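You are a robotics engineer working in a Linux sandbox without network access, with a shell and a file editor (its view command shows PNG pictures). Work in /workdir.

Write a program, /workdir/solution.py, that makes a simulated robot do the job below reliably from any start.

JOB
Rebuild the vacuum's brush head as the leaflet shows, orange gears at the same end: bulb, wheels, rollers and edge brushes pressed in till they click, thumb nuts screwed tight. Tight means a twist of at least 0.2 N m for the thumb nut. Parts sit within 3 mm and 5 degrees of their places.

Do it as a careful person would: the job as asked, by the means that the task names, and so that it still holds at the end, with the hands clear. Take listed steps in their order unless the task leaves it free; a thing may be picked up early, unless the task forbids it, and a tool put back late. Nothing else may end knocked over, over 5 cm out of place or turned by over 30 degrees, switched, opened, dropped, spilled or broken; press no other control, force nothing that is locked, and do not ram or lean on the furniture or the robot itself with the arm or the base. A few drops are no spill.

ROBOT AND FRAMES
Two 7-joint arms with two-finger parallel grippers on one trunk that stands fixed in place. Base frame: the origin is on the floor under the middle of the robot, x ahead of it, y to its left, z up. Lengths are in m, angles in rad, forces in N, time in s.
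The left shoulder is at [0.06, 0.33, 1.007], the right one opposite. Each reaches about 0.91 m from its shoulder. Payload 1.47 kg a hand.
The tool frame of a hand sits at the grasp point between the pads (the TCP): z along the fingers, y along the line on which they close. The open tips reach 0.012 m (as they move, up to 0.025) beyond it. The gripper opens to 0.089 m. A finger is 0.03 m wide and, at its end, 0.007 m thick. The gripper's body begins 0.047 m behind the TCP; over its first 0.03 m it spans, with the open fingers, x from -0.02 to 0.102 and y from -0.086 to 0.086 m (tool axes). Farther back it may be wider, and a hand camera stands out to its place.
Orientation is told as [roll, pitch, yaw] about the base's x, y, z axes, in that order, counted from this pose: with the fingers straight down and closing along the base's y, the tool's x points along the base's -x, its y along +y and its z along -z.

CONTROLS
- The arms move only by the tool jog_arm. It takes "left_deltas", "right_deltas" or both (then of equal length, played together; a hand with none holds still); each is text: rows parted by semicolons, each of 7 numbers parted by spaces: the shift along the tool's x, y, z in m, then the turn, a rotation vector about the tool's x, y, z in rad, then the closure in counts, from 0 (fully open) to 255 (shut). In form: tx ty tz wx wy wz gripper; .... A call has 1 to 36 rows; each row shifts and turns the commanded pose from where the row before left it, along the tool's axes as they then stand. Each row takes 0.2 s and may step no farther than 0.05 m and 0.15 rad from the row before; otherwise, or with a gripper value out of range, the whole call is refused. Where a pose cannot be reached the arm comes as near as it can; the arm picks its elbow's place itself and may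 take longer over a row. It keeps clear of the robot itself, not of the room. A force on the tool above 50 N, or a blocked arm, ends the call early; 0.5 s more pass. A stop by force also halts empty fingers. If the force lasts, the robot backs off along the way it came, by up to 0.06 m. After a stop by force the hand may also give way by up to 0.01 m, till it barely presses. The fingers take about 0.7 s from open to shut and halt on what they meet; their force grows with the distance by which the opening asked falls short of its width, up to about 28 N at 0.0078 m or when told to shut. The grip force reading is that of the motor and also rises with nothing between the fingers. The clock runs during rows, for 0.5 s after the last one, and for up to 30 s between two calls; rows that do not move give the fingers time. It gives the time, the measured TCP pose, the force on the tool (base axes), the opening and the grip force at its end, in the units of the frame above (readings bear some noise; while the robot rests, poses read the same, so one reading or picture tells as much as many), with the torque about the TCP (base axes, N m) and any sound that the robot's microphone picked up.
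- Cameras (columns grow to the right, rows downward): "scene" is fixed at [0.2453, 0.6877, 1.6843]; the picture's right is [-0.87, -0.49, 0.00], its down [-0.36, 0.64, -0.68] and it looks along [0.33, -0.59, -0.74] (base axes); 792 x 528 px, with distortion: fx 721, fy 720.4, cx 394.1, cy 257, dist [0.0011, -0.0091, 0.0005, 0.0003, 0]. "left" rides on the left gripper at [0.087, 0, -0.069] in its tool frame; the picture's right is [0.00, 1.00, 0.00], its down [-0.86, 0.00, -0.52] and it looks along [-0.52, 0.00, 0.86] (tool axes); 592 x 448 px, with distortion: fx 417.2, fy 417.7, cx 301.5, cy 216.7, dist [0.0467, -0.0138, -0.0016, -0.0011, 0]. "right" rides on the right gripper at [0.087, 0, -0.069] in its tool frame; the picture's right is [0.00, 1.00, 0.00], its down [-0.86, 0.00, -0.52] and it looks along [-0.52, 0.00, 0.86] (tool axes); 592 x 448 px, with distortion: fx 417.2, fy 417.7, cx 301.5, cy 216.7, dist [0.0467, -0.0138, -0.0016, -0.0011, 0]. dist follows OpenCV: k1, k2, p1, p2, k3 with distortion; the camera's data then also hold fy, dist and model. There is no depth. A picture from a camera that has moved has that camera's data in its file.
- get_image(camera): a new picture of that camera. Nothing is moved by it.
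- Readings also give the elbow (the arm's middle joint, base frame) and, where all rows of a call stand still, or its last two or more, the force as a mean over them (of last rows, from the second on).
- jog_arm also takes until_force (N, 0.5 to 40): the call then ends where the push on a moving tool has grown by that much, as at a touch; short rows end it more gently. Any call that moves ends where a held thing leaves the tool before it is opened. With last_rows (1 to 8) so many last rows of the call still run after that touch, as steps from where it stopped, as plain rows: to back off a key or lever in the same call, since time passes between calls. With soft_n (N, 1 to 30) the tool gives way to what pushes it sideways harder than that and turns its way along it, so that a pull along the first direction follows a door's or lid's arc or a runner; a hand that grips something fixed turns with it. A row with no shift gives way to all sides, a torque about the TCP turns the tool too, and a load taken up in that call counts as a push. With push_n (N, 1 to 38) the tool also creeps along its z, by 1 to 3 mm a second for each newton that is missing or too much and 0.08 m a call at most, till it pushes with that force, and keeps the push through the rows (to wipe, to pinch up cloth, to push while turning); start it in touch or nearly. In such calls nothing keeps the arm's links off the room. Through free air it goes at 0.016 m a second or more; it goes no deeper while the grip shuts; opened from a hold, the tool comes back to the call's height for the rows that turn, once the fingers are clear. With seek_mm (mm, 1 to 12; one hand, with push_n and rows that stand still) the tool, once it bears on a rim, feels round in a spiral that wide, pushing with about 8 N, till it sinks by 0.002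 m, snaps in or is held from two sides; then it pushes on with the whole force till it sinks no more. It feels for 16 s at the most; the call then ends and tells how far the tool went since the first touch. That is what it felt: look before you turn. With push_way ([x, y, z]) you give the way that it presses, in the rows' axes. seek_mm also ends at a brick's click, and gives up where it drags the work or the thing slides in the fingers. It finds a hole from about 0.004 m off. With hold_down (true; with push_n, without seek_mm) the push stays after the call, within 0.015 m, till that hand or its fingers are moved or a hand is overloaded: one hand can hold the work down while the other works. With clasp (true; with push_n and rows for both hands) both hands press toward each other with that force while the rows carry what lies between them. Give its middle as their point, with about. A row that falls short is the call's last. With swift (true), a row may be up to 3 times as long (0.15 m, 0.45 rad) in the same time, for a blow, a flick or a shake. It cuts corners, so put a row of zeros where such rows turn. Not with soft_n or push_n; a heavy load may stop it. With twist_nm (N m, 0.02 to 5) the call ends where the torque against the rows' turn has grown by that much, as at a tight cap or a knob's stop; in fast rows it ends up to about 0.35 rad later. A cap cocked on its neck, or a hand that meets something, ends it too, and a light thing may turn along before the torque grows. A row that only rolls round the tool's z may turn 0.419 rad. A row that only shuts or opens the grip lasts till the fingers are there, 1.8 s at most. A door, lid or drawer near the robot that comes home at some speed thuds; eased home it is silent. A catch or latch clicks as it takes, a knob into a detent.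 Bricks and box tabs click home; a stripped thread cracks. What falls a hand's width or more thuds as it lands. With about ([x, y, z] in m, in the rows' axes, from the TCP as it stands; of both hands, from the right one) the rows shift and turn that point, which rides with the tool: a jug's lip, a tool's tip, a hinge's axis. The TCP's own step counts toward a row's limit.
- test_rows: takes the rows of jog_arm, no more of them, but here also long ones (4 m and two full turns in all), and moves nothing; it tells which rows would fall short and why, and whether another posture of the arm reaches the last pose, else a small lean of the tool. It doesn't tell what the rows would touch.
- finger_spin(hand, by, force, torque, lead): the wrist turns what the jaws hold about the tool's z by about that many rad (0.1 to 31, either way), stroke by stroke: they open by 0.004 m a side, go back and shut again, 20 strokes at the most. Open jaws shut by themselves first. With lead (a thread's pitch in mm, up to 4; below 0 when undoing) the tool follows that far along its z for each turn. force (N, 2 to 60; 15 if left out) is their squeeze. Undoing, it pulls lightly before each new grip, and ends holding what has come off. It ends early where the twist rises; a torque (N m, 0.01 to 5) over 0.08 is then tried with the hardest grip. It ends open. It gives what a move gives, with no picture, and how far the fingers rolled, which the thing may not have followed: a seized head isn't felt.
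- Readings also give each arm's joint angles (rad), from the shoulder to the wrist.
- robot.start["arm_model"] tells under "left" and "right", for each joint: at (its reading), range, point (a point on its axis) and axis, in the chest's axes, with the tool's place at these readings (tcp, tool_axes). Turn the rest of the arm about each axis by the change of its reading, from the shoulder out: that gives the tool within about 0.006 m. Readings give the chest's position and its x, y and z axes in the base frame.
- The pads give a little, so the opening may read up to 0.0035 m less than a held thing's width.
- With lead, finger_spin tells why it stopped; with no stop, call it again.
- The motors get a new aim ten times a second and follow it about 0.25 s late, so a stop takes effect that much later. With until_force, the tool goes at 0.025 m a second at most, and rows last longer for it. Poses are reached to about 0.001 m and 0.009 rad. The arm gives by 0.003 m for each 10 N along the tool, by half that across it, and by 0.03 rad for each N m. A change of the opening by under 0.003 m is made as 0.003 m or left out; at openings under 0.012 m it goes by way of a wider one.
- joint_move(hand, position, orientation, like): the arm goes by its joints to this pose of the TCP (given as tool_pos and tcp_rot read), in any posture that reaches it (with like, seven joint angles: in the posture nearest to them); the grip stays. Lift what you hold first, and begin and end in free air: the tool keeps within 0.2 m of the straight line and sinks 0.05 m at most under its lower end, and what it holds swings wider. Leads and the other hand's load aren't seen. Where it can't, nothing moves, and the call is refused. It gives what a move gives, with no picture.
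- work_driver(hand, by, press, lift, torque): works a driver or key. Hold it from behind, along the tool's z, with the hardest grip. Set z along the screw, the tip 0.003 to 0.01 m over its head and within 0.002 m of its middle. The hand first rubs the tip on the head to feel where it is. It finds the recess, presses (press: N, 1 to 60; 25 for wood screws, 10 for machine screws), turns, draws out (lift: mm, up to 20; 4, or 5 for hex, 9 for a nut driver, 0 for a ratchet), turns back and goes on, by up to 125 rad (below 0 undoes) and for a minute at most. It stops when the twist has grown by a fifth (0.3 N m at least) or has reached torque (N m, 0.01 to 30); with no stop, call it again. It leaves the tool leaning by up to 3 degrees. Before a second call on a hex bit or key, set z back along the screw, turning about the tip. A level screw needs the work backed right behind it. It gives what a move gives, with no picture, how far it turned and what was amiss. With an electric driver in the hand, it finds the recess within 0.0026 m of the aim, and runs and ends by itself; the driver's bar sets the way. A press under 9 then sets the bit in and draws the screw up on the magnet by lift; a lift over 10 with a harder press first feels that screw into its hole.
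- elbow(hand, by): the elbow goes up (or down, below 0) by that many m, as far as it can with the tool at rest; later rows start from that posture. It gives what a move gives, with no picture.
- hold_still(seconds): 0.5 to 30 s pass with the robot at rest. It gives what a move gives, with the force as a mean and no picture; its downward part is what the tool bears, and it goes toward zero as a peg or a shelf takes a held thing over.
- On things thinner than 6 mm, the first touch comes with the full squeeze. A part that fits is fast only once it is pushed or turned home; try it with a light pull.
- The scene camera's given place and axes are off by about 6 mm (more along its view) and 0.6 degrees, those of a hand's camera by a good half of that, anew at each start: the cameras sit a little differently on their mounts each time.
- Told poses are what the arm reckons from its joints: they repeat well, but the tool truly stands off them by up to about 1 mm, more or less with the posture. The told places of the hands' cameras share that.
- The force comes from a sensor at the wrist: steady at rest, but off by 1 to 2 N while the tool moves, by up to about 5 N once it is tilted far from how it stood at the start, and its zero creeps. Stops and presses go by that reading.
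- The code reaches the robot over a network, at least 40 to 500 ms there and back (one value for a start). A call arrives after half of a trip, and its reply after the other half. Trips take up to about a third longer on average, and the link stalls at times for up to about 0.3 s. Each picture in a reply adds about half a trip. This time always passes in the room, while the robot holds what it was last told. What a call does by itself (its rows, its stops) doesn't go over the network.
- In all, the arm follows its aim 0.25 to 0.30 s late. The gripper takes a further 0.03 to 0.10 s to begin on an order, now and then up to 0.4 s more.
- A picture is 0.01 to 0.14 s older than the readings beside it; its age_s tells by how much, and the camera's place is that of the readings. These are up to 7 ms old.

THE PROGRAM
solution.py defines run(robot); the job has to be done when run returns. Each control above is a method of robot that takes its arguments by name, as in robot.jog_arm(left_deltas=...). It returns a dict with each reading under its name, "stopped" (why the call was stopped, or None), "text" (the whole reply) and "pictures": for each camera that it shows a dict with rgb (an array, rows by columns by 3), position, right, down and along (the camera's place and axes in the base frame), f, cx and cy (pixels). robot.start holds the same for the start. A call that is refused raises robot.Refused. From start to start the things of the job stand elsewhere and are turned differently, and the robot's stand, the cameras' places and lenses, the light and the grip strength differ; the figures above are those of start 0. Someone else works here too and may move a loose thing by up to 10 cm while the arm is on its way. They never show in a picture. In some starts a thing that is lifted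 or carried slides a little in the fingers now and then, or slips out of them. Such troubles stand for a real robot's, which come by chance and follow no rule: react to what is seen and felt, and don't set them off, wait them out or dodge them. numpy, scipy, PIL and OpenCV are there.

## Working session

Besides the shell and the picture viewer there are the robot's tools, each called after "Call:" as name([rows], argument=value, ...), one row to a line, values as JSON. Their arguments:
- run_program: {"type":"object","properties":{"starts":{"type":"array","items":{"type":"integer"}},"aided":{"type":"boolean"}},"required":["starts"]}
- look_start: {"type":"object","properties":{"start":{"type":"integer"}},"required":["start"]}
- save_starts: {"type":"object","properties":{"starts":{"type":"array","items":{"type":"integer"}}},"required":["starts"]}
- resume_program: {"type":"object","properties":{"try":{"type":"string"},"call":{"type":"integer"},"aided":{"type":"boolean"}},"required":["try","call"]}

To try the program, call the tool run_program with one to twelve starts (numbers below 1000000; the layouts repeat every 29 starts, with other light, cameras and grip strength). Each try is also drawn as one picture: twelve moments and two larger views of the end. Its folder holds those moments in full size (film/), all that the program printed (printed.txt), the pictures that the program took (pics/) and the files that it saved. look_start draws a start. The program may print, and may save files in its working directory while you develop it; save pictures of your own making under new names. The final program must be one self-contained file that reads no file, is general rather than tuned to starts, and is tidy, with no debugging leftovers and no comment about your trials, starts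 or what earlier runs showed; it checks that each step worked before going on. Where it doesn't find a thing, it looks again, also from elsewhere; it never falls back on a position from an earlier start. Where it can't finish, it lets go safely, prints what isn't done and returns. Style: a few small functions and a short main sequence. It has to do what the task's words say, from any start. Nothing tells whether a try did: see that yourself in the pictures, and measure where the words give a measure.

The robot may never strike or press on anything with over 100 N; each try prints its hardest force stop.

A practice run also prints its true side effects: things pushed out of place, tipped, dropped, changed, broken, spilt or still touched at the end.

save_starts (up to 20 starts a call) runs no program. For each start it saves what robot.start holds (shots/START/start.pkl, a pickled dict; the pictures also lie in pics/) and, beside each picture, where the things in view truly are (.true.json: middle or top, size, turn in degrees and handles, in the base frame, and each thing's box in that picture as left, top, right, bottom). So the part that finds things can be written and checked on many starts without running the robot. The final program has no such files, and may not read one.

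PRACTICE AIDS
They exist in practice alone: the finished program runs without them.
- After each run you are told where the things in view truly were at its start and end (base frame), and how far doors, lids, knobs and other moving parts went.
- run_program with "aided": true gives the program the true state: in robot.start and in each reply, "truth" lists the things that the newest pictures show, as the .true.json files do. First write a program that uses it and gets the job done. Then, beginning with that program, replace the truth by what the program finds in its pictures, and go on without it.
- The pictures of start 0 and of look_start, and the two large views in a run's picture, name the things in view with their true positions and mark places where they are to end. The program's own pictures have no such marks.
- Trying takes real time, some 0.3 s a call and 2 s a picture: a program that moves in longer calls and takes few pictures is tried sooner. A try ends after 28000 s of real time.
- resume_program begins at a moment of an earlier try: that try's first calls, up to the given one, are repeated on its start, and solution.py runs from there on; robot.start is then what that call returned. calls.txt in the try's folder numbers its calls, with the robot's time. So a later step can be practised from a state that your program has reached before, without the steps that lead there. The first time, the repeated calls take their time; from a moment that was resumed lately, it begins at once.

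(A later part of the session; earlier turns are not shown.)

```bash
cd /workdir; ls; wc -l src/*; cat dev/build.sh; cat dev/t.sh; cat dev/sum.sh; ls runs 2>/dev/null | tail; ls -d */ 
```

```text
dev
pics
runs
shots
solution.py
src
start0
view
  235 src/a_geom.py
  153 src/b_things.py
  232 src/c_view.py
  143 src/d_arm.py
  312 src/e_bench.py
  116 src/f_drag.py
  583 src/g_parts.py
 1774 total
#!/bin/bash
# build.sh [extra files...]: dev build of solution.py with call logging;  build.sh final: the plain one
cd /workdir
if [ "$1" = final ]; then cat src/*.py > solution.py; else cat src/*.py dev/tr.py "$@" dev/logwrap.py > solution.py; fi
python3 -c "import ast;ast.parse(open('/workdir/solution.py').read())" && wc -l solution.py
# t RUN from to [a]: the trace between two states
t () { awk -v a=$2 -v b=$3 '/^--- state/{if($3==a)f=1; if($3==b)f=0} f' runs/$1/trace.txt | sed 's/; the commanded pose.*//; s/ real [0-9]*//; s/ T \[[^]]*\]//; s/\[(.stops so far.*//' | if [ -z "$4" ]; then grep -v "jog_a\|joint\|^    slide"; else grep -v "^    slide"; fi | cut -c1-${5:-170}; }
# sum.sh RUN: clicks, nuts, seat fits and mishaps of one run
t=runs/$1/trace.txt; echo "== $1 snaps $(grep -c snap $t) tight $(grep -c 'torque asked' $t)"
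awk '/^--- state/{printf "\n%s %s %s:", $3,$4,$5} /snap/{printf " SNAP"} /HIGH/{printf " H%s",$NF} /RUBBED/{printf " r"} /torque asked/{printf " TIGHT"} /seatfit/{for(i=1;i<NF;i++) if($i=="views") printf " [%s/%s]",$(i+1),$(i+3)} /^Mishap/{printf " MISHAP"} /    hunt/{printf " hunt"} /SPARE/{printf " spare"} /a force of|50 N|blocked/{if($0!~/stops so far/ || $0~/above/) printf " FORCE"}' $t; echo
024_start312
024_start315
026_start299
026_start302
026_start303
026_start309
027_start407
027_start415
027_start417
027_start422
dev/
pics/
runs/
shots/
src/
start0/
view/
```

```bash
cd /workdir; nproc; free -g; cat src/a_geom.py src/b_things.py
```

```text
2
               total        used        free      shared  buff/cache   available
Mem:               3           0           3           0           0           3
Swap:              0           0           0
import functools
import itertools
from collections import namedtuple

import cv2
import numpy as np
from scipy.spatial import KDTree
from scipy.spatial.transform import Rotation

MM = 1e-3
TABLE = 0.75                                 # height of the table top
DOWN = np.diag([-1.0, 1.0, -1.0, 1.0])       # a hand with its fingers straight down
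X, Y, Z = range(3)


class Trouble(Exception):
    """A step did not work out."""


# ---------------------------------------------------------------- poses (4 x 4, metres)

def shift(x=0.0, y=0.0, z=0.0):
    pose = np.eye(4)
    pose[:3, 3] = x, y, z
    return pose


def turn(x=0.0, y=0.0, z=0.0):
    pose = np.eye(4)
    pose[:3, :3] = cv2.Rodrigues(np.array([x, y, z], float))[0]
    return pose


def at(x=0.0, y=0.0, z=0.0, yaw=0.0):
    """A pose from millimetres and degrees."""
    return shift(x * MM, y * MM, z * MM) @ turn(z=np.radians(yaw))


def nudge(pose, step):
    """A pose shifted, and turned about its own origin, along the axes that it is given in."""
    return shift(*pose[:3, 3] + step[:3]) @ turn(*step[3:]) @ shift(*-pose[:3, 3]) @ pose


def steps(pose):
    return np.r_[pose[:3, 3], Rotation.from_matrix(pose[:3, :3]).as_rotvec()]


def inv(pose):
    return np.linalg.inv(pose)


def carry(pose, points):
    return np.asarray(points) @ pose[:3, :3].T + pose[:3, 3]


def yaw_of(pose):
    return np.arctan2(pose[1, 0], pose[0, 0])


def raised(pose, by):
    return shift(z=by) @ pose


def backed(hand, by):
    return hand @ shift(z=-by)


def attitude_of(pose):
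    return shift(*-pose[:3, 3]) @ pose


def apart(a, b):
    """The distance and the angle between two poses."""
    return np.linalg.norm(steps(inv(a) @ b).reshape(2, 3), axis=1)


def wrap(angle):
    return (angle + np.pi) % (2 * np.pi) - np.pi


def unit(vectors):
    return vectors / np.maximum(np.linalg.norm(vectors, axis=-1, keepdims=True), 1e-12)


def best(results):
    """The result with the highest score, which is the first item of each."""
    return max(results, key=lambda result: result[0], default=None)


# ---------------------------------------------------------------- shapes (given in mm)

def box(x, y, z):
    """A box from three ranges; a single number means that far to either side."""
    return [("box", np.array([(-r, r) if np.isscalar(r) else sorted(r) for r in (x, y, z)]).T * MM)]


def rod(axis, span, radius, centre=(0, 0, 0), rims=True):
    span = (-span, span) if np.isscalar(span) else span
    middle = np.array(centre, float)
    middle[axis] = np.mean(span)
    return [("rod", (axis, middle * MM, radius * MM, np.ptp(span) / 2 * MM, rims))]


def ball(centre, radius):
    return [("ball", (np.array(centre) * MM, radius * MM))]


def pocket(x, y, half_x, half_y, z, wall):
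    """Four walls round an opening."""
    return [solid for s in (-1, 1) for solid in
            box((x + s * half_x, x + s * (half_x + wall)), (y - half_y - wall, y + half_y + wall), z)
            + box((x - half_x, x + half_x), (y + s * half_y, y + s * (half_y + wall)), z)]


def forks(x, y, apart, half_y, notch, z):
    """Two notched plates for an axle; z is their foot, the notch's floor and their top."""
    return [solid for px in (x - apart, x + apart) for solid in
            box((px - 1.5, px + 1.5), (y - half_y, y + half_y), z[:2])
            + box((px - 1.5, px + 1.5), (y - half_y, y - notch), z[1:])
            + box((px - 1.5, px + 1.5), (y + notch, y + half_y), z[1:])]


def spread(length, pitch):
    count = max(int(length / pitch + 0.637), 1)
    return (np.arange(count) + 0.5) / count


class Shape:
    """Boxes, rods and balls: gives points on their outlines and tells what they hide."""

    def __init__(self, solids, pitch=2.0):
        self.pitch = pitch * MM
        self.boxes = np.array([s for kind, s in solids if kind == "box"]).reshape(-1, 2, 3)
        self.rods = [s for kind, s in solids if kind == "rod"]
        self.balls = [s for kind, s in solids if kind == "ball"]
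        edges = [np.zeros((0, 6))] + [self.box_edges(*b) for b in self.boxes]
        self.edges = np.vstack(edges + [self.rod_rims(*r[:4]) for r in self.rods if r[4]])
        self.skin = np.unique(np.vstack([self.outline(eye)[:, :3] for eye in np.r_[np.eye(3), 1 - np.eye(3), [[1, 1, -1]]]]), axis=0)
        self.radius, self.low, self.high = np.linalg.norm(self.skin, axis=1).max(), self.skin.min(0), self.skin.max(0)

    def box_edges(self, low, high):
        edges = []
        for axis, a, b in itertools.product(range(3), (low, high), (low, high)):
            along = low[axis] + spread(high[axis] - low[axis], self.pitch) * (high[axis] - low[axis])
            edge = np.zeros((len(along), 6))
            edge[:, axis], edge[:, axis + 3] = along, 1
            edge[:, (axis + 1) % 3], edge[:, (axis + 2) % 3] = a[(axis + 1) % 3], b[(axis + 2) % 3]
            sides = np.delete(np.eye(3), axis, 0) * 0.05 * MM
            filled = sum(self.holds(edge[:, :3] + s @ sides) * 1 for s in np.array([[1, 1], [1, -1], [-1, 1], [-1, -1]]))
            edges.append(edge[filled % 2 == 1])         # seams within a flat face don't show
        return np.vstack(edges)

    def holds(self, points):
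        return ((points[:, None] > self.boxes[:, 0]) & (points[:, None] < self.boxes[:, 1])).all(2).any(1)

    def circle(self, middle, radius, u, v):
        angle = 2 * np.pi * spread(max(2 * np.pi * radius, 8 * self.pitch), self.pitch)[:, None]
        return np.c_[middle + radius * (np.cos(angle) * u + np.sin(angle) * v), np.cos(angle) * v - np.sin(angle) * u]

    def rod_rims(self, axis, middle, radius, half):
        along, u, v = np.roll(np.eye(3), -axis, 0)
        return np.vstack([self.circle(middle + s * half * along, radius, u, v) for s in (-1, 1)])

    def outline(self, eye):
        """Rows of point and tangent on all edges, with the silhouettes seen from eye."""
        lines = [self.edges]
        for axis, middle, radius, half, _ in self.rods:
            along = np.eye(3)[axis]
            out = (eye - middle) * (1 - along)
            cos = min(radius / max(np.linalg.norm(out), 1e-9), 1)
            line = middle + (2 * spread(2 * half, self.pitch)[:, None] - 1) * half * along
            for side in (-1, 1):
                normal = cos * unit(out) + side * np.sqrt(1 - cos ** 2) * np.cross(along, unit(out))
                lines.append(np.c_[line + radius * normal, np.tile(along, (len(line), 1))])
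        for middle, radius in self.balls:
            sight = unit(eye - middle)
            u = unit(np.cross(sight, [0.6, 0.8, 0]))
            lines.append(self.circle(middle, radius, u, np.cross(sight, u)))
        return np.vstack(lines)

    def near(self, points, margin):
        """Which of the points lie within a margin of the shape's bounds."""
        return ((points > self.low - margin) & (points < self.high + margin)).all(1)

    def distance(self, points):
        """How far each point is from the shape (below 0 inside)."""
        points, (low, high) = np.transpose(points).copy(), self.boxes.transpose(1, 0, 2)[..., None]
        beyond = [np.maximum(low - points, points - high)]
        for axis, middle, radius, half, _ in self.rods:
            along, u, v = np.roll(points - middle[:, None], -axis, 0)
            beyond.append([[np.hypot(u, v) - radius, np.abs(along) - half, u * 0 - 1]])
        for middle, radius in self.balls:
            out = np.linalg.norm(points - middle[:, None], axis=0) - radius
            beyond.append([[out, out * 0 - 1, out * 0 - 1]])
        beyond = np.vstack(beyond)
        return (np.sqrt((np.maximum(beyond, 0) ** 2).sum(1)) + np.minimum(beyond.max(1), 0)).min(0)

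    def hides(self, points, eye):
        """Which of the points lie behind the shape, seen from eye."""
        skin, ray = 0.1 * MM, eye - points + 1e-9

        def slab(low, high, start, way):
            a, b = (low - start) / way, (high - start) / way
            return np.minimum(a, b), np.maximum(a, b)

        def round_span(start, way, radius):
            a, b = (way * way).sum(1), (start * way).sum(1)
            gap = b * b - a * ((start * start).sum(1) - radius ** 2)
            root = np.sqrt(np.abs(gap)) * np.sign(gap)
            return (-b - root) / a, (-b + root) / a

        enter, leave = slab(self.boxes[:, 0] + skin, self.boxes[:, 1] - skin, points[:, None], ray[:, None])
        hidden = (np.maximum(enter.max(2), 0) < np.minimum(leave.min(2), 1)).any(1)
        for axis, middle, radius, half, _ in self.rods:
            across, start = 1 - np.eye(3)[axis], points - middle
            a, b = round_span(start * across, ray * across, radius - skin)
            c, d = slab(skin - half, half - skin, start[:, axis], ray[:, axis])
            hidden |= np.maximum(np.maximum(a, c), 0) < np.minimum(np.minimum(b, d), 1)
        for middle, radius in self.balls:
            a, b = round_span(points - middle, ray, radius - skin)
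            hidden |= np.maximum(a, 0) < b
        return hidden


def gap(shape, pose, things, enough=0.0):
    """The least distance from a shape to any of the things, told up to 12 mm, and no further down than enough."""
    least = 0.012
    for thing in things:
        relative = inv(pose) @ thing.pose
        if least < enough or not shape.near(relative[None, :3, 3], thing.shape.radius + least).any():
            continue
        for solid, points in (shape, carry(relative, thing.shape.skin)), (thing.shape, carry(inv(relative), shape.skin)):
            near = points[solid.near(points, least)]
            least = min(solid.distance(near).min(), least) if len(near) else least
    return least


# ---------------------------------------------------------------- the things of the job
# Millimetres. In the shell, x runs to the gears' end, y to the rear wheels and z up.

def mirrored(half):
    return half(-1) + half(1)


def tray(half_x, half_y):
    return box(half_x, half_y, (0, 4)) + pocket(0, 0, half_x - 3, half_y - 3, (4, 11.3), 3)


SHELL = (box(140, 95, (0, 4.2)) + box(140, (92, 95), (4, 44)) + pocket(-50, 30, 30.8, 1.6, (4, 15), 2.6)
         + pocket(50, 26, 36.3, 19.3, (4, 18), 2.6) + box((13.7, 86.3), (6.7, 45.3), (4, 8)) + rod(Z, (4, 13.6), 8.9, (0, -69, 0))
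         + forks(102, -1.1, 7.5, 7.7, 3.25, (4, 22, 31.6))
         + mirrored(lambda s: box((s * 137, s * 140), 95, (4, 44)) + box((s * 46.4, s * 140), (-95, -92), (4, 44))
                    + box((s * 46.4, s * 55), (-87.8, -84.8), (4, 44)) + box((s * 52.2, s * 55), (-95, -84.8), (4, 44))
                    + box((s * 140, s * 144), 93, (6, 19.6)) + pocket(s * 119, -33, 7, 14, (4, 20), 2.6)
                    + forks(s * 115, 67, 9.5, 7.7, 3.25, (4, 39.4, 48.3))
                    + rod(Z, (4, 44), 7.2, (s * 50, 73, 0)) + rod(Z, (44, 59), 3.1, (s * 50, 73, 0))))
DRIVE_TRAY = (tray(125, 165) + pocket(72.5, 10, 30.6, 1.4, (4, 12.4), 2.8) + pocket(47.5, 62, 52, 2, (4, 12.4), 2.8)
              + pocket(38.5, 128.5, 35.3, 18.7, (4, 12.4), 2.8) + rod(Z, (4, 11.4), 8.9, (-17.5, 0, 0))
              + forks(-22.5, -64.6, 7.5, 7.5, 3.2, (4, 20.5, 26.4))
              + mirrored(lambda s: pocket(65 + s * 27.5, -55, 6.5, 13.5, (4, 12.4), 2.8)
                         + forks(40 + s * 37.5, -124.6, 9.4, 7.6, 3.2, (4, 26.2, 32.6))
                         + box((-93, -77), (s * 114.3, s * 117.3), (4, 24))))
SOLE_TRAY = (tray(152.5, 165) + pocket(0, -72, 61.2, 2.7, (4, 12.2), 2.4)
             + mirrored(lambda s: forks(s * 105, -80, 14.3, 6, 2.8, (4, 13.7, 18.9))
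                        + box((s * 76, s * 84), (-25, 141), (4, 12))))
PLATE = (box(140.2, (-95.2, -54.9), (0, 3)) + box(140.2, (-11.1, 41.2), (0, 3)) + box(97.2, (41, 69.8), (0, 3))
         + box(97.2, (76.3, 95.2), (0, 3)) + box(46.8, (41, 95.2), (0, 3)) + pocket(0, 3, 60.8, 2.7, (3, 13), 2.9)
         + mirrored(lambda s: box((s * 110.9, s * 140.2), (-95.2, 41.2), (0, 3)) + box((s * 53.2, s * 97.2), (41, 95.2), (0, 3))
                    + pocket(s * 127, -33.1, 7.1, 15.6, (3, 12.2), 2.9) + forks(s * 75, -75, 14.5, 6.4, 2.8, (3, 10.4, 16.6))))
BOARD = box(30, 1, 18.7) + box(3.5, 3, (-1, 5)) + mirrored(lambda s: box((s * 15, s * 25), 2.8, (-5, 6)))
BULB = rod(Z, (1, 8.8), 7.2, rims=False) + ball((0, 0, 8.8), 7.2) + ball((0, 0, 1), 7.2) + rod(Z, (-16, -5), 5)
IDLER = rod(X, 5.2, 15.1) + rod(X, 11.8, 2.4)
BLOCK = box(6.1, 13.1, (-20, 10.2)) + mirrored(lambda s: box(6.1, (s * 4.8, s * 13.1), (10.2, 20)))
MOTOR = rod(X, (-35, -27.3), 18.3) + rod(X, (-27.3, 34.6), 18.1) + rod(X, (34.6, 45.4), 2) + rod(X, (45.4, 56), 9.6)
LENS = box(51.2, 1.6, 20)
ROLL = rod(X, (-108, 108.7), 16.3) + rod(X, 123.5, 3.7)
WHEEL = rod(X, 6.6, 22.4) + rod(X, 7, 12.8) + rod(X, 12.8, 2.5)
NUT = rod(Z, 6, 13) + rod(Z, (5.9, 6.05), 2.6)
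ROLLER = rod(X, 11.9, 8.2) + rod(X, 17.8, 1.8, rims=False)
SQUEEGEE = box(59.8, 2, 10.5)
BRUSH = box(5.7, 14.7, (-9.3, 6.3)) + box(3.8, 12.6, (6.3, 9.7))

# Each thing's main colours, as the logarithms of red and of blue over green.
HUES = {"shell": (-0.23, -0.28), "drive tray": (-0.12, 0.17), "sole tray": (0.21, -0.31), "circuit board": (-0.42, -0.33),
        "bulb": (0.06, -0.05), "idler gear": (0.1, -0.14), "bearing block": (0.1, -0.14), "motor": ((0.12, -0.14), (0.67, -0.9)),
        "lens": (0.3, -0.7), "brush roll": (0.36, -0.44), "rear wheel": (0.06, -0.03), "sole plate": (0.11, -0.11),
        "thumb nut": (0.14, -0.16), "front roller": (-0.33, 0.33), "squeegee": (0.94, -0.28), "edge brush": (0.6, -0.68)}

# Marks that tell a part's ends apart: a point inside it, the way from there to its face, and whether that is orange.
MARKS = {"brush roll": np.array([(103, 0, 0, 0, 17 * np.cos(angle), 17 * np.sin(angle), 1) for angle in np.arange(12) * np.pi / 6]),
         "edge brush": np.array([(0, y, 3, *way, way[2] <= 0) for y in (-7, 0, 7) for way in ((0, 0, 6.7), (0, 0, -12.3), (5.7, 0, 0), (-5.7, 0, 0))])}


class Frame:
    """A pose that rides on another frame, or stands by itself. What is loose lies flat on a floor, in any turn."""

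    def __init__(self, base=None, local=np.eye(4), loose=False):
        self.base, self.local, self.loose = base, local, loose

    @property
    def ground(self):
        return np.eye(4) if self.base is None else self.base.pose

    @property
    def pose(self):
        return self.ground @ self.local

    def put(self, pose, base):
        self.base = base
        self.local = inv(self.ground) @ pose

    def rides_on(self, frame):
        return self is frame or (self.base is not None and self.base.rides_on(frame))


class Thing(Frame):
    """A frame with a shape, the turns about z that leave it the same, and the attitudes in which it may lie loose."""

    def __init__(self, name, solids, base, local=np.eye(4), turns=(0,), rests=(), loose=False):
        super().__init__(base, local, loose)
        self.name, self.shape, self.rests = name, Shape(solids), [turn(), *rests]
        self.turns = [at(yaw=yaw) for yaw in turns]
        self.sure = 0.5 if len(turns) > 2 else 0.37        # the support from which it counts as seen

    @property
    def points(self):
        return carry(self.pose, self.shape.skin)


# The fingers close along that axis of the part, on that width, with their tips at that height over the spot, or short of it.
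Grip = namedtuple("Grip", "axis width tips spot short", defaults=[(0, 0, 0), 0])


class Part(Thing):
    """A thing with its seat and the grips that take it there.

    For a part that lies astray there are further grips, the rolls about x that leave it the same,
    and the attitudes in which it stays standing when it is let go.
    """

    def __init__(self, name, solids, base, local, seat, grips, odd_grips=(), rolls=(0,), stands=(turn(),), clicks=False,
                 turns=(0, 180), **options):
        super().__init__(name, solids, base, local, turns, **options)
        self.seat, self.grips, self.stands, self.clicks = seat, grips, stands, clicks
        self.all_grips = [grip._replace(short=short) for short in (0, 4, 8) for grip in (*grips, *odd_grips)]
        self.plan, self.misses = None, []                   # how it was last taken up, and the poses that came to nothing
        self.scale = 0.5 if name == "idler gear" else 1     # in small pictures, its teeth merge into a plain rim
        self.alike = np.array([same @ turn(x=np.radians(roll)) for same in self.turns for roll in rolls])


def parts_in_order(shell, drive, sole):
    """The parts in the order of the leaflet's steps."""
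    both, any_angle = (1, -1), range(0, 360, 20)

    def ends(axis, width, tips, x):
        return [Grip(axis, width, tips, (s * x, 0, 0)) for s in both]

    plate = Part("sole plate", PLATE, sole, at(0, 58, 12.3), Frame(shell, at(z=44)), [Grip(Y, 11.2, 1.5, (0, 3, 3))],
                 turns=[0], stands=(), loose=True)
    return [
        Part("circuit board", BOARD, drive, at(72.5, 10, 23), Frame(shell, at(-50, 30, 23)), [Grip(Y, 6, -5)],
             [Grip(X, 60, -1.5, (0, 0, -8)), *ends(Z, 37.4, -1.5, 29)], turns=[0], stands=()),
        Part("bulb", BULB, drive, at(-17.5, 0, 20.2), Frame(shell, at(0, -69, 20.2)), [Grip(Y, 14.2, -4.5), Grip(Y, 14.2, -2, (0, 0, 4))],
             [Grip(Y, 10, -3, (0, 0, -19))], turns=any_angle, stands=(), clicks=True),
        Part("idler gear", IDLER, drive, at(-22.5, -64.6, 23), Frame(shell, at(102, -1.1, 27.5)), [Grip(Y, 30, -10), Grip(Y, 30, -3)],
             [Grip(X, 10.4, 4), Grip(Y, 4.8, 0, (6.2, 0, 0))], rolls=any_angle),
        *[Part("bearing block", BLOCK, drive, at(65 + s * 27.5, -55, 24.1), Frame(shell, at(s * 119, -33, 24.2)),
               [Grip(Y, 26.2, 0), Grip(X, 12.2, 11.8)],
               [Grip(axis, width, -1, (0, 0, z)) for axis, width in ((Y, 26.2), (X, 12.2)) for z in (8, -8)]
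               + [Grip(Z, 40, -3)]) for s in both],
        Part("motor", MOTOR, drive, at(38.5, 128.5, 22), Frame(shell, at(50, 27, 26)), [Grip(Y, 36.2, -6.5)],
             ends(Y, 36.2, -4, 18), turns=[0], rolls=any_angle),
        Part("lens", LENS, drive, at(47.5, 62, 24.1), Frame(shell, at(0, -90, 24.2)), [Grip(Y, 3.2, 3)],
             [*ends(Z, 40, -0.5, 40), *ends(Y, 3.2, 0, 35)], rolls=(0, 180), stands=()),
        Part("brush roll", ROLL, drive, at(-85, 0, 27.8, 90), Frame(shell, at(0, -33, 39)), [Grip(Y, 34.5, -11)],
             [Grip(Y, 34.5, -4), *ends(Y, 34.5, -4, 35)], turns=[0], rolls=any_angle),
        *[Part("rear wheel", WHEEL, drive, at(40 + s * 37.5, -124.6, 28.9), Frame(shell, at(s * 115, 67, 42.5)),
               [Grip(X, 13.6, 8)], [Grip(Y, 44.8, -4), Grip(Y, 5, 0, (8, 0, 0))], rolls=any_angle, clicks=True) for s in both],
        plate,
        *[Part("thumb nut", NUT, sole, at(z=10.2), Frame(shell, at(s * 50, 73, 54.5)), [Grip(Y, 26, -4.5)],
               [Grip(Y, 26, 0, (0, 0, 2))], turns=any_angle, rolls=(0, 180), stands=[turn(), turn(y=0.7)], loose=True) for s in both],
        *[Part("front roller", ROLLER, sole, at(s * 105, -80, 15.8), Frame(plate, at(s * 75, -75, 12.2)),
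               [Grip(Y, 16.4, -7), Grip(Y, 16.4, -2)], rolls=any_angle, clicks=True) for s in both],
        Part("squeegee", SQUEEGEE, sole, at(0, -72, 14.3), Frame(plate, at(0, 3, 13.5)), [Grip(Y, 4, 1.5)],
             [*ends(Z, 21, -0.9, 42), *ends(Y, 4, 0, 40)], rolls=(0, 180), stands=()),
        *[Part("edge brush", BRUSH, sole, at(z=13.3), Frame(plate, at(s * 127, -33.1, 12.3)),
               [Grip(Y, 29.4, 1), Grip(X, 11.4, 1), Grip(Y, 29.4, 0, (0, 0, 3))], [Grip(X, 11.4, -3), Grip(Z, 19, -3)],
               rests=[turn(y=np.pi / 2)], stands=[turn(y=-0.26)], loose=True, clicks=True) for s in both]]
```

```bash
cd /workdir; cat src/c_view.py src/d_arm.py
```

```text
# ---------------------------------------------------------------- pictures and model fitting

MOUNT = np.array([[0, -0.856, -0.517, 0.0867],       # a hand's camera in its tool frame
                  [1, 0, 0, 0],
                  [0, -0.517, 0.856, -0.0692],
                  [0, 0, 0, 1.0]])


def tip_reach(opening):
    """How far the finger tips stand beyond the TCP."""
    return np.interp(opening, [0, 0.02, 0.04, 0.06, 0.075, 0.089], [0.025, 0.0249, 0.0237, 0.0209, 0.0173, 0.012])


@functools.cache
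def hand_shape(opening_mm, grown=0):
    """The fingers, the gripper with its camera and the wrist, in the tool frame."""
    inner, tip = opening_mm / 2 - grown, tip_reach(opening_mm * MM) / MM + grown
    sections = [(15.5, 7, 0, 38), (12, 14, 9.5, 38), (16, 17, 38, 80), (9, 30, 50, 58), (9, 50, 58, 80)]
    fingers = mirrored(lambda s: [solid for wide, thick, start, end in sections for solid in
                                  box(wide + grown, (s * inner, s * (inner + thick + 2 * grown)), (tip - end, tip - start))])
    body = box((-20, 50), max(60, inner + 42), (-77, -47)) + box((50, 102), 50, (-95, -47)) + rod(Z, (-250, -77), 48)
    return Shape(fingers) if grown else Shape(fingers + body, pitch=3)


class View:
    """A picture with its camera's lens and pose, and the hand that is in the way."""

    def __init__(self, picture, mount, tool, opening, scale=1):
        self.focal = scale * np.array([picture["f"], picture.get("fy", picture["f"])])
        self.centre = scale * np.array([picture["cx"] + 0.5, picture["cy"] + 0.5]) - 0.5
        self.dist = np.array(picture.get("dist", np.zeros(5)), float)
        self.mount, self.tool, self.fingers = mount, tool, hand_shape(round(opening / MM), grown=1)
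        rgb = cv2.resize(picture["rgb"].astype(np.float32), None, fx=scale, fy=scale, interpolation=cv2.INTER_AREA)
        tones = np.log(cv2.GaussianBlur(rgb, (0, 0), 0.8) + 12)
        grey = tones.mean(2, keepdims=True)
        self.tones = np.dstack([grey, cv2.GaussianBlur(tones - grey, (0, 0), 0.7) * 1.3])
        dx, dy = (cv2.Sobel(self.tones, cv2.CV_32F, *order, scale=1 / 8) for order in ((1, 0), (0, 1)))
        strength = (dx * dx + dy * dy).sum(2, keepdims=True) + 0.04 ** 2
        self.grain = np.dstack([(dx * dx - dy * dy).sum(2), 2 * (dx * dy).sum(2)]) / strength
        self.hues, self.gates = (tones - tones[..., 1:2])[..., ::2], {}

    def gate(self, thing):
        """Where the picture has a thing's colour, or is right next to it (0 to 1)."""
        if thing.name not in self.gates:
            hues = np.float32(HUES[thing.name]).reshape(-1, 2)
            off = np.min([np.linalg.norm(self.hues - hue, axis=2) / (0.13 + 0.2 * np.linalg.norm(hue)) for hue in hues], axis=0)
            fringe = 2 + int((0.004 if thing.name == "edge brush" else 0.001) / self.pixel_size(thing.pose[:3, 3]))
            self.gates[thing.name] = cv2.dilate((2 - off).clip(0, 1), np.ones((2 * fringe + 1,) * 2))
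        return self.gates[thing.name]

    @property
    def camera(self):
        return self.tool @ self.mount.local

    def pixels(self, points):
        x, y, z = carry(inv(self.camera), points).T
        x, y = (np.array([x, y]) / np.maximum(z, 1e-3)).clip(-1.2, 1.2)
        (k1, k2, p1, p2, k3), r = self.dist, x * x + y * y
        radial = 1 + r * (k1 + r * (k2 + r * k3))
        return self.centre + self.focal * np.c_[x * radial + 2 * p1 * x * y + p2 * (r + 2 * x * x),
                                                y * radial + 2 * p2 * x * y + p1 * (r + 2 * y * y)]

    def pixel_size(self, point):
        return np.linalg.norm(point - self.camera[:3, 3], axis=-1) / self.focal[0]

    def outline(self, thing, scene, spacing=3, framed=True):
        """Points so many pixels apart on what is in sight of a thing's outline (in its own frame), with their normals in the picture."""
        pose = thing.pose
        lines = thing.shape.outline((inv(pose) @ self.camera)[:3, 3])
        lines = lines[np.arange(0, len(lines), max(spacing * self.pixel_size(pose[:3, 3]) / thing.shape.pitch, 1)).astype(int)]
        points = carry(pose, lines[:, :3])
        pixels = self.pixels(points)
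        way = self.pixels(carry(pose, lines[:, :3] + lines[:, 3:] * MM)) - pixels
        keep = np.linalg.norm(way, axis=1) * self.pixel_size(points) > 0.3 * MM
        screens = [(other.shape, other.pose) for other in scene]
        if framed:
            keep &= ((pixels > 4) & (pixels < np.array(self.tones.shape[1::-1]) - 5)).all(1)
            screens.append((self.fingers, self.tool))
        for shape, place in screens:
            back = inv(place)
            keep[keep] = ~shape.hides(carry(back, points[keep]), (back @ self.camera)[:3, 3])
        return lines[keep, :3], unit(way[keep, ::-1] * [1, -1])

    def credit(self, thing):
        """A factor on a thing's support, for how far the picture is orange or not where its marks are."""
        if thing.name not in MARKS:
            return 1
        inside, way, orange = np.split(MARKS[thing.name], [3, 6], axis=1)
        facing = (unit(way) @ unit((inv(thing.pose) @ self.camera)[:3, 3])).clip(0.01) ** 2
        red, blue = sample(self.hues, self.pixels(carry(thing.pose, (inside + way) * MM))[None])[0].T
        return 1.2 - 0.9 * np.average(np.abs(((red - blue - 1) / 0.4).clip(0, 1) - orange[:, 0]), weights=facing)

    def blot_out(self, things):
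        """Disregard the edges that these things account for."""
        known = np.zeros_like(self.grain)
        for _, thing, points, normals in traces([self], things, things):
            for pixel, way in zip(np.rint(self.pixels(carry(thing.pose, points))).astype(int).tolist(), doubled(normals).tolist()):
                cv2.circle(known, pixel, 2, way, -1)
        self.grain *= (self.grain * known).sum(2, keepdims=True) < 0.2

    def edge_field(self, things, grid, cell):
        """For eight directions, how much the picture shows an edge of these things' colours at each point of a grid."""
        gate = np.max([self.gate(thing) for thing in things], axis=0)[..., None]
        grain = cv2.GaussianBlur(self.grain * gate, (0, 0), max(0.5 * cell / self.pixel_size(grid.mean((0, 1, 2))), 0.5))
        grain = np.array([sample(grain, self.pixels(layer.reshape(-1, 3)).reshape(*layer.shape[:2], 2)) for layer in grid])
        return np.array([np.rint(grain @ np.float32([40 * np.cos(way), 40 * np.sin(way)])) for way in np.arange(8) * np.pi / 4], np.int16)

    def nearest_edges(self, thing, pixels, normals, reach):
        """The offset to the likeliest edge along each normal, and how clear that edge is (0 to 1)."""
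        offsets = np.arange(-reach - 0.5, reach + 0.6, 0.5)

        def tones(out, aside):
            return sample(self.tones, (pixels + aside * normals[:, ::-1] * [1, -1])[:, None] + (offsets + out)[:, None] * normals[:, None])

        contrast = np.linalg.norm(sum(tones(0.7, aside) - tones(-0.7, aside) for aside in (-1.5, 0, 1.5)), axis=2) / 4.2
        before, middle, after = contrast[:, :-2], contrast[:, 1:-1], contrast[:, 2:]
        clear = (middle >= before) * (middle > after) * middle ** 2 / (middle ** 2 + 0.05 ** 2)
        clear *= sample(self.gate(thing), pixels[:, None] + offsets[1:-1, None] * normals[:, None])
        best = np.arange(len(pixels)), (clear * np.exp(-(offsets[1:-1] / reach) ** 2)).argmax(1)
        bend = np.maximum(2 * middle - before - after, 1e-9)[best]
        return offsets[1:-1][best[1]] + (0.25 * (after - before)[best] / bend).clip(-0.5, 0.5), clear[best]


def sample(image, pixels):
    return cv2.remap(image, pixels.astype(np.float32), None, cv2.INTER_LINEAR)


def doubled(normals):
    """Directions at twice the angle, so that opposite ones are alike; a view's grain is told in this way."""
    return np.c_[normals[:, 0] ** 2 - normals[:, 1] ** 2, 2 * normals[:, 0] * normals[:, 1]]


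def traces(views, shown, scene, **options):
    found = [(view, thing, *view.outline(thing, scene, **options)) for view in views for thing in shown]
    return [trace for trace in found if len(trace[2])]


def support(view, shown, scene, strict=True):
    """How well a picture's edges bear out the outlines of these things: near 0 by chance, 1 at best.

    If strict, the direction in which they do so least counts most, so that one long edge is not enough.
    """
    found, sought = np.zeros((2, 2)), 2.5 * np.eye(2)
    for _, thing, points, normals in traces([view], shown, scene):
        pixels = view.pixels(carry(thing.pose, points))[None]
        votes = (sample(view.grain, pixels)[0] * doubled(normals)).sum(1) * sample(view.gate(thing), pixels)[0]
        found, sought = found + normals.T * votes @ normals, sought + normals.T @ normals
    return np.sort(np.linalg.eigvals(np.linalg.solve(sought, found)).real) @ [0.7, 0.3] if strict else found.trace() / sought.trace()


def fit(views, shown, scene, free, reaches=(4, 3, 2.5, 2, 2)):
    """Move the free frames till the shown things' outlines lie on the pictures' edges.

    free tells for each frame how far it may be off (in mm and degrees, along the axes of what it rides on).
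    """
    stiffness = np.concatenate([np.array(slack) * np.repeat([MM, np.pi / 180], 3) + 1e-6 for slack in free.values()]) ** -2
    moved, outlines = np.zeros(len(stiffness)), traces(views, shown, scene)
    for reach in reaches:
        normal_matrix, pull = np.diag(stiffness), -stiffness * moved
        for view, thing, points, normals in outlines:
            points, camera = carry(thing.pose, points), view.camera
            offsets, clear = view.nearest_edges(thing, view.pixels(points), normals, reach)
            local = carry(inv(camera), points)
            push = np.c_[normals, -(normals * local[:, :2]).sum(1) / local[:, 2]] * view.focal[0] / local[:, 2:] @ camera[:3, :3].T
            slopes = []
            for frame in free:
                sign, axes, pose = (-1, view.tool, camera) if frame is view.mount else (thing.rides_on(frame), frame.ground, frame.pose)
                slopes += [sign * push @ axes[:3, :3], sign * np.cross(points - pose[:3, 3], push) @ axes[:3, :3]]
            slopes, weights = np.hstack(slopes), 0.3 * clear / (1 + (offsets / (0.35 * reach)) ** 2) ** 2
            normal_matrix += slopes.T @ (slopes * weights[:, None])
            pull += slopes.T @ (weights * offsets)
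        step = np.linalg.solve(normal_matrix, pull)
        moved += step
        for frame, part in zip(free, step.reshape(-1, 6)):
            frame.local = nudge(frame.local, part)


def search(views, frame, shown, poses, reach, cell, count, allowed=None):
    """The likeliest poses of a frame: each of these is slid through a grid of cells, by up to reach along the base's axes."""
    origin, start, outlines = poses[0][:3, 3], frame.local, []
    radius = max(np.linalg.norm((thing.pose - frame.pose)[:3, 3]) + thing.shape.radius for thing in shown)
    for pose in poses:
        frame.put(pose, frame.base)
        found = traces(views, shown, shown, spacing=radius / 11 / views[0].pixel_size(origin), framed=max(reach) < 0.03)
        outlines.append(np.vstack([np.zeros((0, 5))] + [
            np.c_[np.full(len(points), views.index(view)), np.rint(np.arctan2(*normals.T[::-1]) * 8 / np.pi) % 8,
                  np.rint((carry(thing.pose, points) - origin) / cell)[:, ::-1]] for view, thing, points, normals in found]).astype(int))
    frame.local, slide = start, np.ceil(np.array(reach[::-1]) / cell).astype(int)
    low, high = (pick(np.vstack(outlines)[:, 2:], axis=0, initial=0) for pick in (np.min, np.max))

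    def cells(first, last):
        return origin + cell * (np.indices(last - first + 1).transpose(1, 2, 3, 0) + first)[..., ::-1]

    fields = [view.edge_field(shown, cells(low - slide, high + slide), cell) for view in views]
    places, (deep, wide, long), barred, peaks = cells(-slide, slide), 2 * slide + 1, -5000, []
    blank = np.zeros((deep, wide, long), np.int16)
    if allowed:
        blank[~allowed(places.reshape(-1, 3)).reshape(blank.shape)] = barred
    for pose, outline in zip(poses, outlines):
        score = blank.copy()
        if allowed:
            score[places[:, 0, 0, 2] + (outline[:, 2].min(initial=0) + 1) * cell < TABLE] = barred
        for view, way, k, j, i in (outline - [0, 0, *low]).tolist():
            score += fields[view][way, k:k + deep, j:j + wide, i:i + long]
        for _ in range(3):
            peak = np.unravel_index(score.argmax(), score.shape)
            peaks.append((score[peak] / (len(outline) + 10), shift(*places[peak] - origin) @ pose))
            score[tuple(slice(max(index - 2, 0), index + 3) for index in peak)] = barred
    return varied(*map(np.array, zip(*peaks)), count, 1.5 * cell, radius)


def varied(scores, poses, count, least, radius):
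    """So many well-scoring poses that are not much alike, and rather not all in one place."""
    chosen = []
    while len(chosen) < count and scores.max() > -1000:
        chosen.append(poses[scores.argmax()])
        distances = np.linalg.norm((poses - chosen[-1])[:, :3, 3], axis=1)
        angles = np.linalg.norm((poses - chosen[-1])[:, :3, :3], axis=(1, 2)) / 2 ** 0.5
        scores = np.where(distances + 0.5 * radius * angles < least, -np.inf, scores * np.where(distances < radius, 0.88, 1))
    return chosen


def swept(pose, sweep, step):
    """A pose turned about the vertical by up to sweep either way, in steps."""
    return [nudge(pose, np.eye(6)[5] * angle) for angle in np.linspace(-sweep, sweep, 2 * int(sweep / step + 0.99) + 1)]


def glide(view, thing, shown, span, sweep, cell, count):
    """The likeliest poses of a thing that may have slid on the level by span, and turned by sweep."""
    return search([view], thing, shown, swept(thing.pose, sweep, 1.5 * cell / thing.shape.radius), (span, span, 0), cell, count)


# ---------------------------------------------------------------- arms

HOVER = TABLE + 0.145        # at this height of the TCP, a held part clears everything on the table


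def hand_pose(point, yaw, lean=(0, 0)):
    """A hand turned by yaw (at pi its camera is on the far side), then leant by a level rotation vector."""
    return shift(*point) @ turn(*lean) @ turn(z=yaw) @ DOWN


def lean_of(pose):
    axis = np.cross([0, 0, -1.0], pose[:3, 2])
    return unit(axis)[:2] * np.arctan2(np.linalg.norm(axis), -pose[2, 2])


class Arm(Frame):
    """One arm with its gripper and camera; as a frame, it is the measured tool pose."""

    def __init__(self, robot, side):
        super().__init__()
        self.robot, self.side, self.sign = robot, side, 1 if side == "left" else -1
        model, chest = robot.start["arm_model"][side], np.array(robot.start["chest position"])
        self.zero, self.limits = np.array(model["at"]), np.array(model["range"])
        self.pivots, self.axes = np.array(model["point"]) + chest, unit(np.array(model["axis"], float))
        self.zero_tool = shift(*(chest + model["tcp"])) @ turn(*Rotation.from_matrix(np.array(model["tool_axes"]).T).as_rotvec())
        self.shoulder = chest + [0.06, self.sign * 0.33, 0]
        self.mount = Frame(local=MOUNT)
        self.home = hand_pose([0.42, self.sign * 0.42, TABLE + 0.23], np.pi)
        self.closure = self.clicks = 0
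        self.note(robot.start)
        self.aim = self.pose

    def note(self, reply):
        self.reply = reply
        self.clicks += "snap" in reply.get("heard", "")
        self.local = shift(*self.read("tool_pos")) @ turn(*Rotation.from_euler("xyz", self.read("tcp_rot")).as_rotvec()) @ DOWN

    def read(self, name):
        return self.reply[f"{self.side}_{name}"]

    def holds(self, width):
        return max(width - 0.005, 0.001) < self.read("gripper_width") < width + 0.004

    def bearing(self, pose):
        return np.arctan2(*(pose[:3, 3] - self.shoulder)[1::-1])

    def heading(self, pose):
        """The hand's yaw, counted so that the wrist's stop is never crossed between two headings."""
        yaw = yaw_of(turn(*-lean_of(pose)) @ pose @ DOWN)
        return self.bearing(pose) + (yaw - self.bearing(pose)) % (2 * np.pi)

    def posture(self, pose):
        """The joint angles for a pose with the elbow up, or None where it is not within easy reach."""
        bearing = self.bearing(pose)
        angles = np.array([-self.sign * bearing, 0.6, 0, 1.5, 0, 0.9, self.sign * (self.heading(pose) - bearing - np.pi)])
        for _ in range(20):
            link, axes, pivots = np.eye(4), [], []
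            for axis, pivot, angle in zip(self.axes, self.pivots, angles - self.zero):
                axes.append(link[:3, :3] @ axis)
                pivots.append(carry(link, pivot))
                link = link @ shift(*pivot) @ turn(*axis * angle) @ shift(*-pivot)
            tool = link @ self.zero_tool
            miss = np.r_[(pose - tool)[:3, 3], steps(pose @ inv(tool))[3:], -angles[2]]
            if np.abs(miss).max() < 1e-3:
                within = (angles > self.limits[:, 0] + 0.1).all() and (angles < self.limits[:, 1] - 0.1).all()
                return angles if within and angles[3] > 0.62 and abs(angles[6]) < 2.8 else None
            slopes = np.vstack([np.cross(axes, tool[:3, 3] - pivots).T, np.transpose(axes), np.eye(7)[2]])
            step = np.linalg.solve(slopes.T @ slopes + 1e-4 * np.eye(7), slopes.T @ miss)
            angles += step / max(1, 2 * np.abs(step).max())
        return None

    def reaches(self, *poses):
        return all(self.posture(pose) is not None for pose in poses)

    def settle(self, pose):
        """Go through free air to a pose, taking the elbow-up posture."""
        try:
            self.note(self.robot.joint_move(hand=self.side, position=pose[:3, 3].tolist(), like=self.posture(pose).tolist(),
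                                            orientation=Rotation.from_matrix((pose @ DOWN)[:3, :3]).as_euler("xyz").tolist()))
            self.aim = self.pose if self.reply["stopped"] else pose
        except self.robot.Refused:
            self.move(pose)

    def between(self, start, goal, pace):
        a, b = (np.r_[pose[:3, 3], self.heading(pose), lean_of(pose)] for pose in (start, goal))
        size = max(np.linalg.norm((b - a)[:3]) / pace, (abs(b[3] - a[3]) + np.linalg.norm((b - a)[4:])) / 0.14)
        return [hand_pose(c[:3], c[3], c[4:]) for c in np.linspace(a, b, int(size + 1.999))[1:]]

    def jog(self, path, **options):
        rows = ";".join(" ".join(f"{x:.6f}" for x in steps(inv(a) @ b)) + f" {self.closure}" for a, b in zip(path, path[1:]))
        self.note(self.robot.jog_arm(**{f"{self.side}_deltas": rows}, **options))
        self.aim = self.pose
        return not self.reply["stopped"] and not any("out of reach" in key for key in self.reply)

    def move(self, *goals, pace=0.045, opening=None, **options):
        """Go through these poses; tells whether the last one was reached without a stop."""
        if opening is not None:
            self.closure = round(255 * np.clip(1 - opening / 0.089, 0, 1))
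        path = [self.aim]
        for goal in goals:
            path += self.between(path[-1], goal, pace)
        path += path * (len(path) == 1)
        if not all(self.jog(path[first:first + 37], **options) for first in range(0, len(path) - 1, 36)):
            return False
        if (apart(path[-1], self.pose) < [0.002, 0.02]).all():      # so small a miss is mostly chance
            self.aim = nudge(path[-1], 0.35 * np.r_[(self.pose - path[-1])[:3, 3], steps(self.pose @ inv(path[-1]))[3:]])
        return True

    def push(self, newtons, *path, **options):
        """Bear down with that force, on the way through these poses and for a moment at the last."""
        path = [self.pose, *path]
        self.jog(path + path[-1:] * 4, push_n=newtons, push_way=(self.pose[:3, :3].T @ [0, 0, -1]).tolist(), **options)

    def ease(self):
        """Take the strain out of the arm after a push."""
        self.push(2, soft_n=1)

    def rise(self, by, pace=0.045):
        return self.move(raised(self.pose, by), pace=pace)

    def travel(self, goal, opening=None):
        """Go up, across and down to a pose; gently, if something is held."""
        path = [raised(pose, max(HOVER - pose[2, 3], 0)) for pose in (self.pose, goal)]
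        free = self.move(*path, goal, opening=opening, pace=0.03 if self.closure == 255 else 0.045)
        if free and apart(self.pose, goal)[0] > 0.003:
            self.move(goal)
        if apart(self.pose, goal)[0] > 0.01:
            raise Trouble(f"the {self.side} arm was stopped on its way: {self.reply['stopped']}")

    def park(self):
        """Go aside; what is held stays over the table."""
        home = shift(x=0.18 * (self.closure == 255)) @ self.home
        if apart(self.aim, home)[0] > 0.01:
            if self.pose[2, 2] < -0.4:
                self.travel(home)
            if abs(self.read("joint angles")[2]) > 0.25 or self.pose[2, 2] > -0.9:
                self.settle(home)

    def look(self, scale=1):
        picture = self.robot.get_image(camera=self.side)["pictures"][self.side]
        return View(picture, self.mount, self.pose, self.read("gripper_width"), scale)
```

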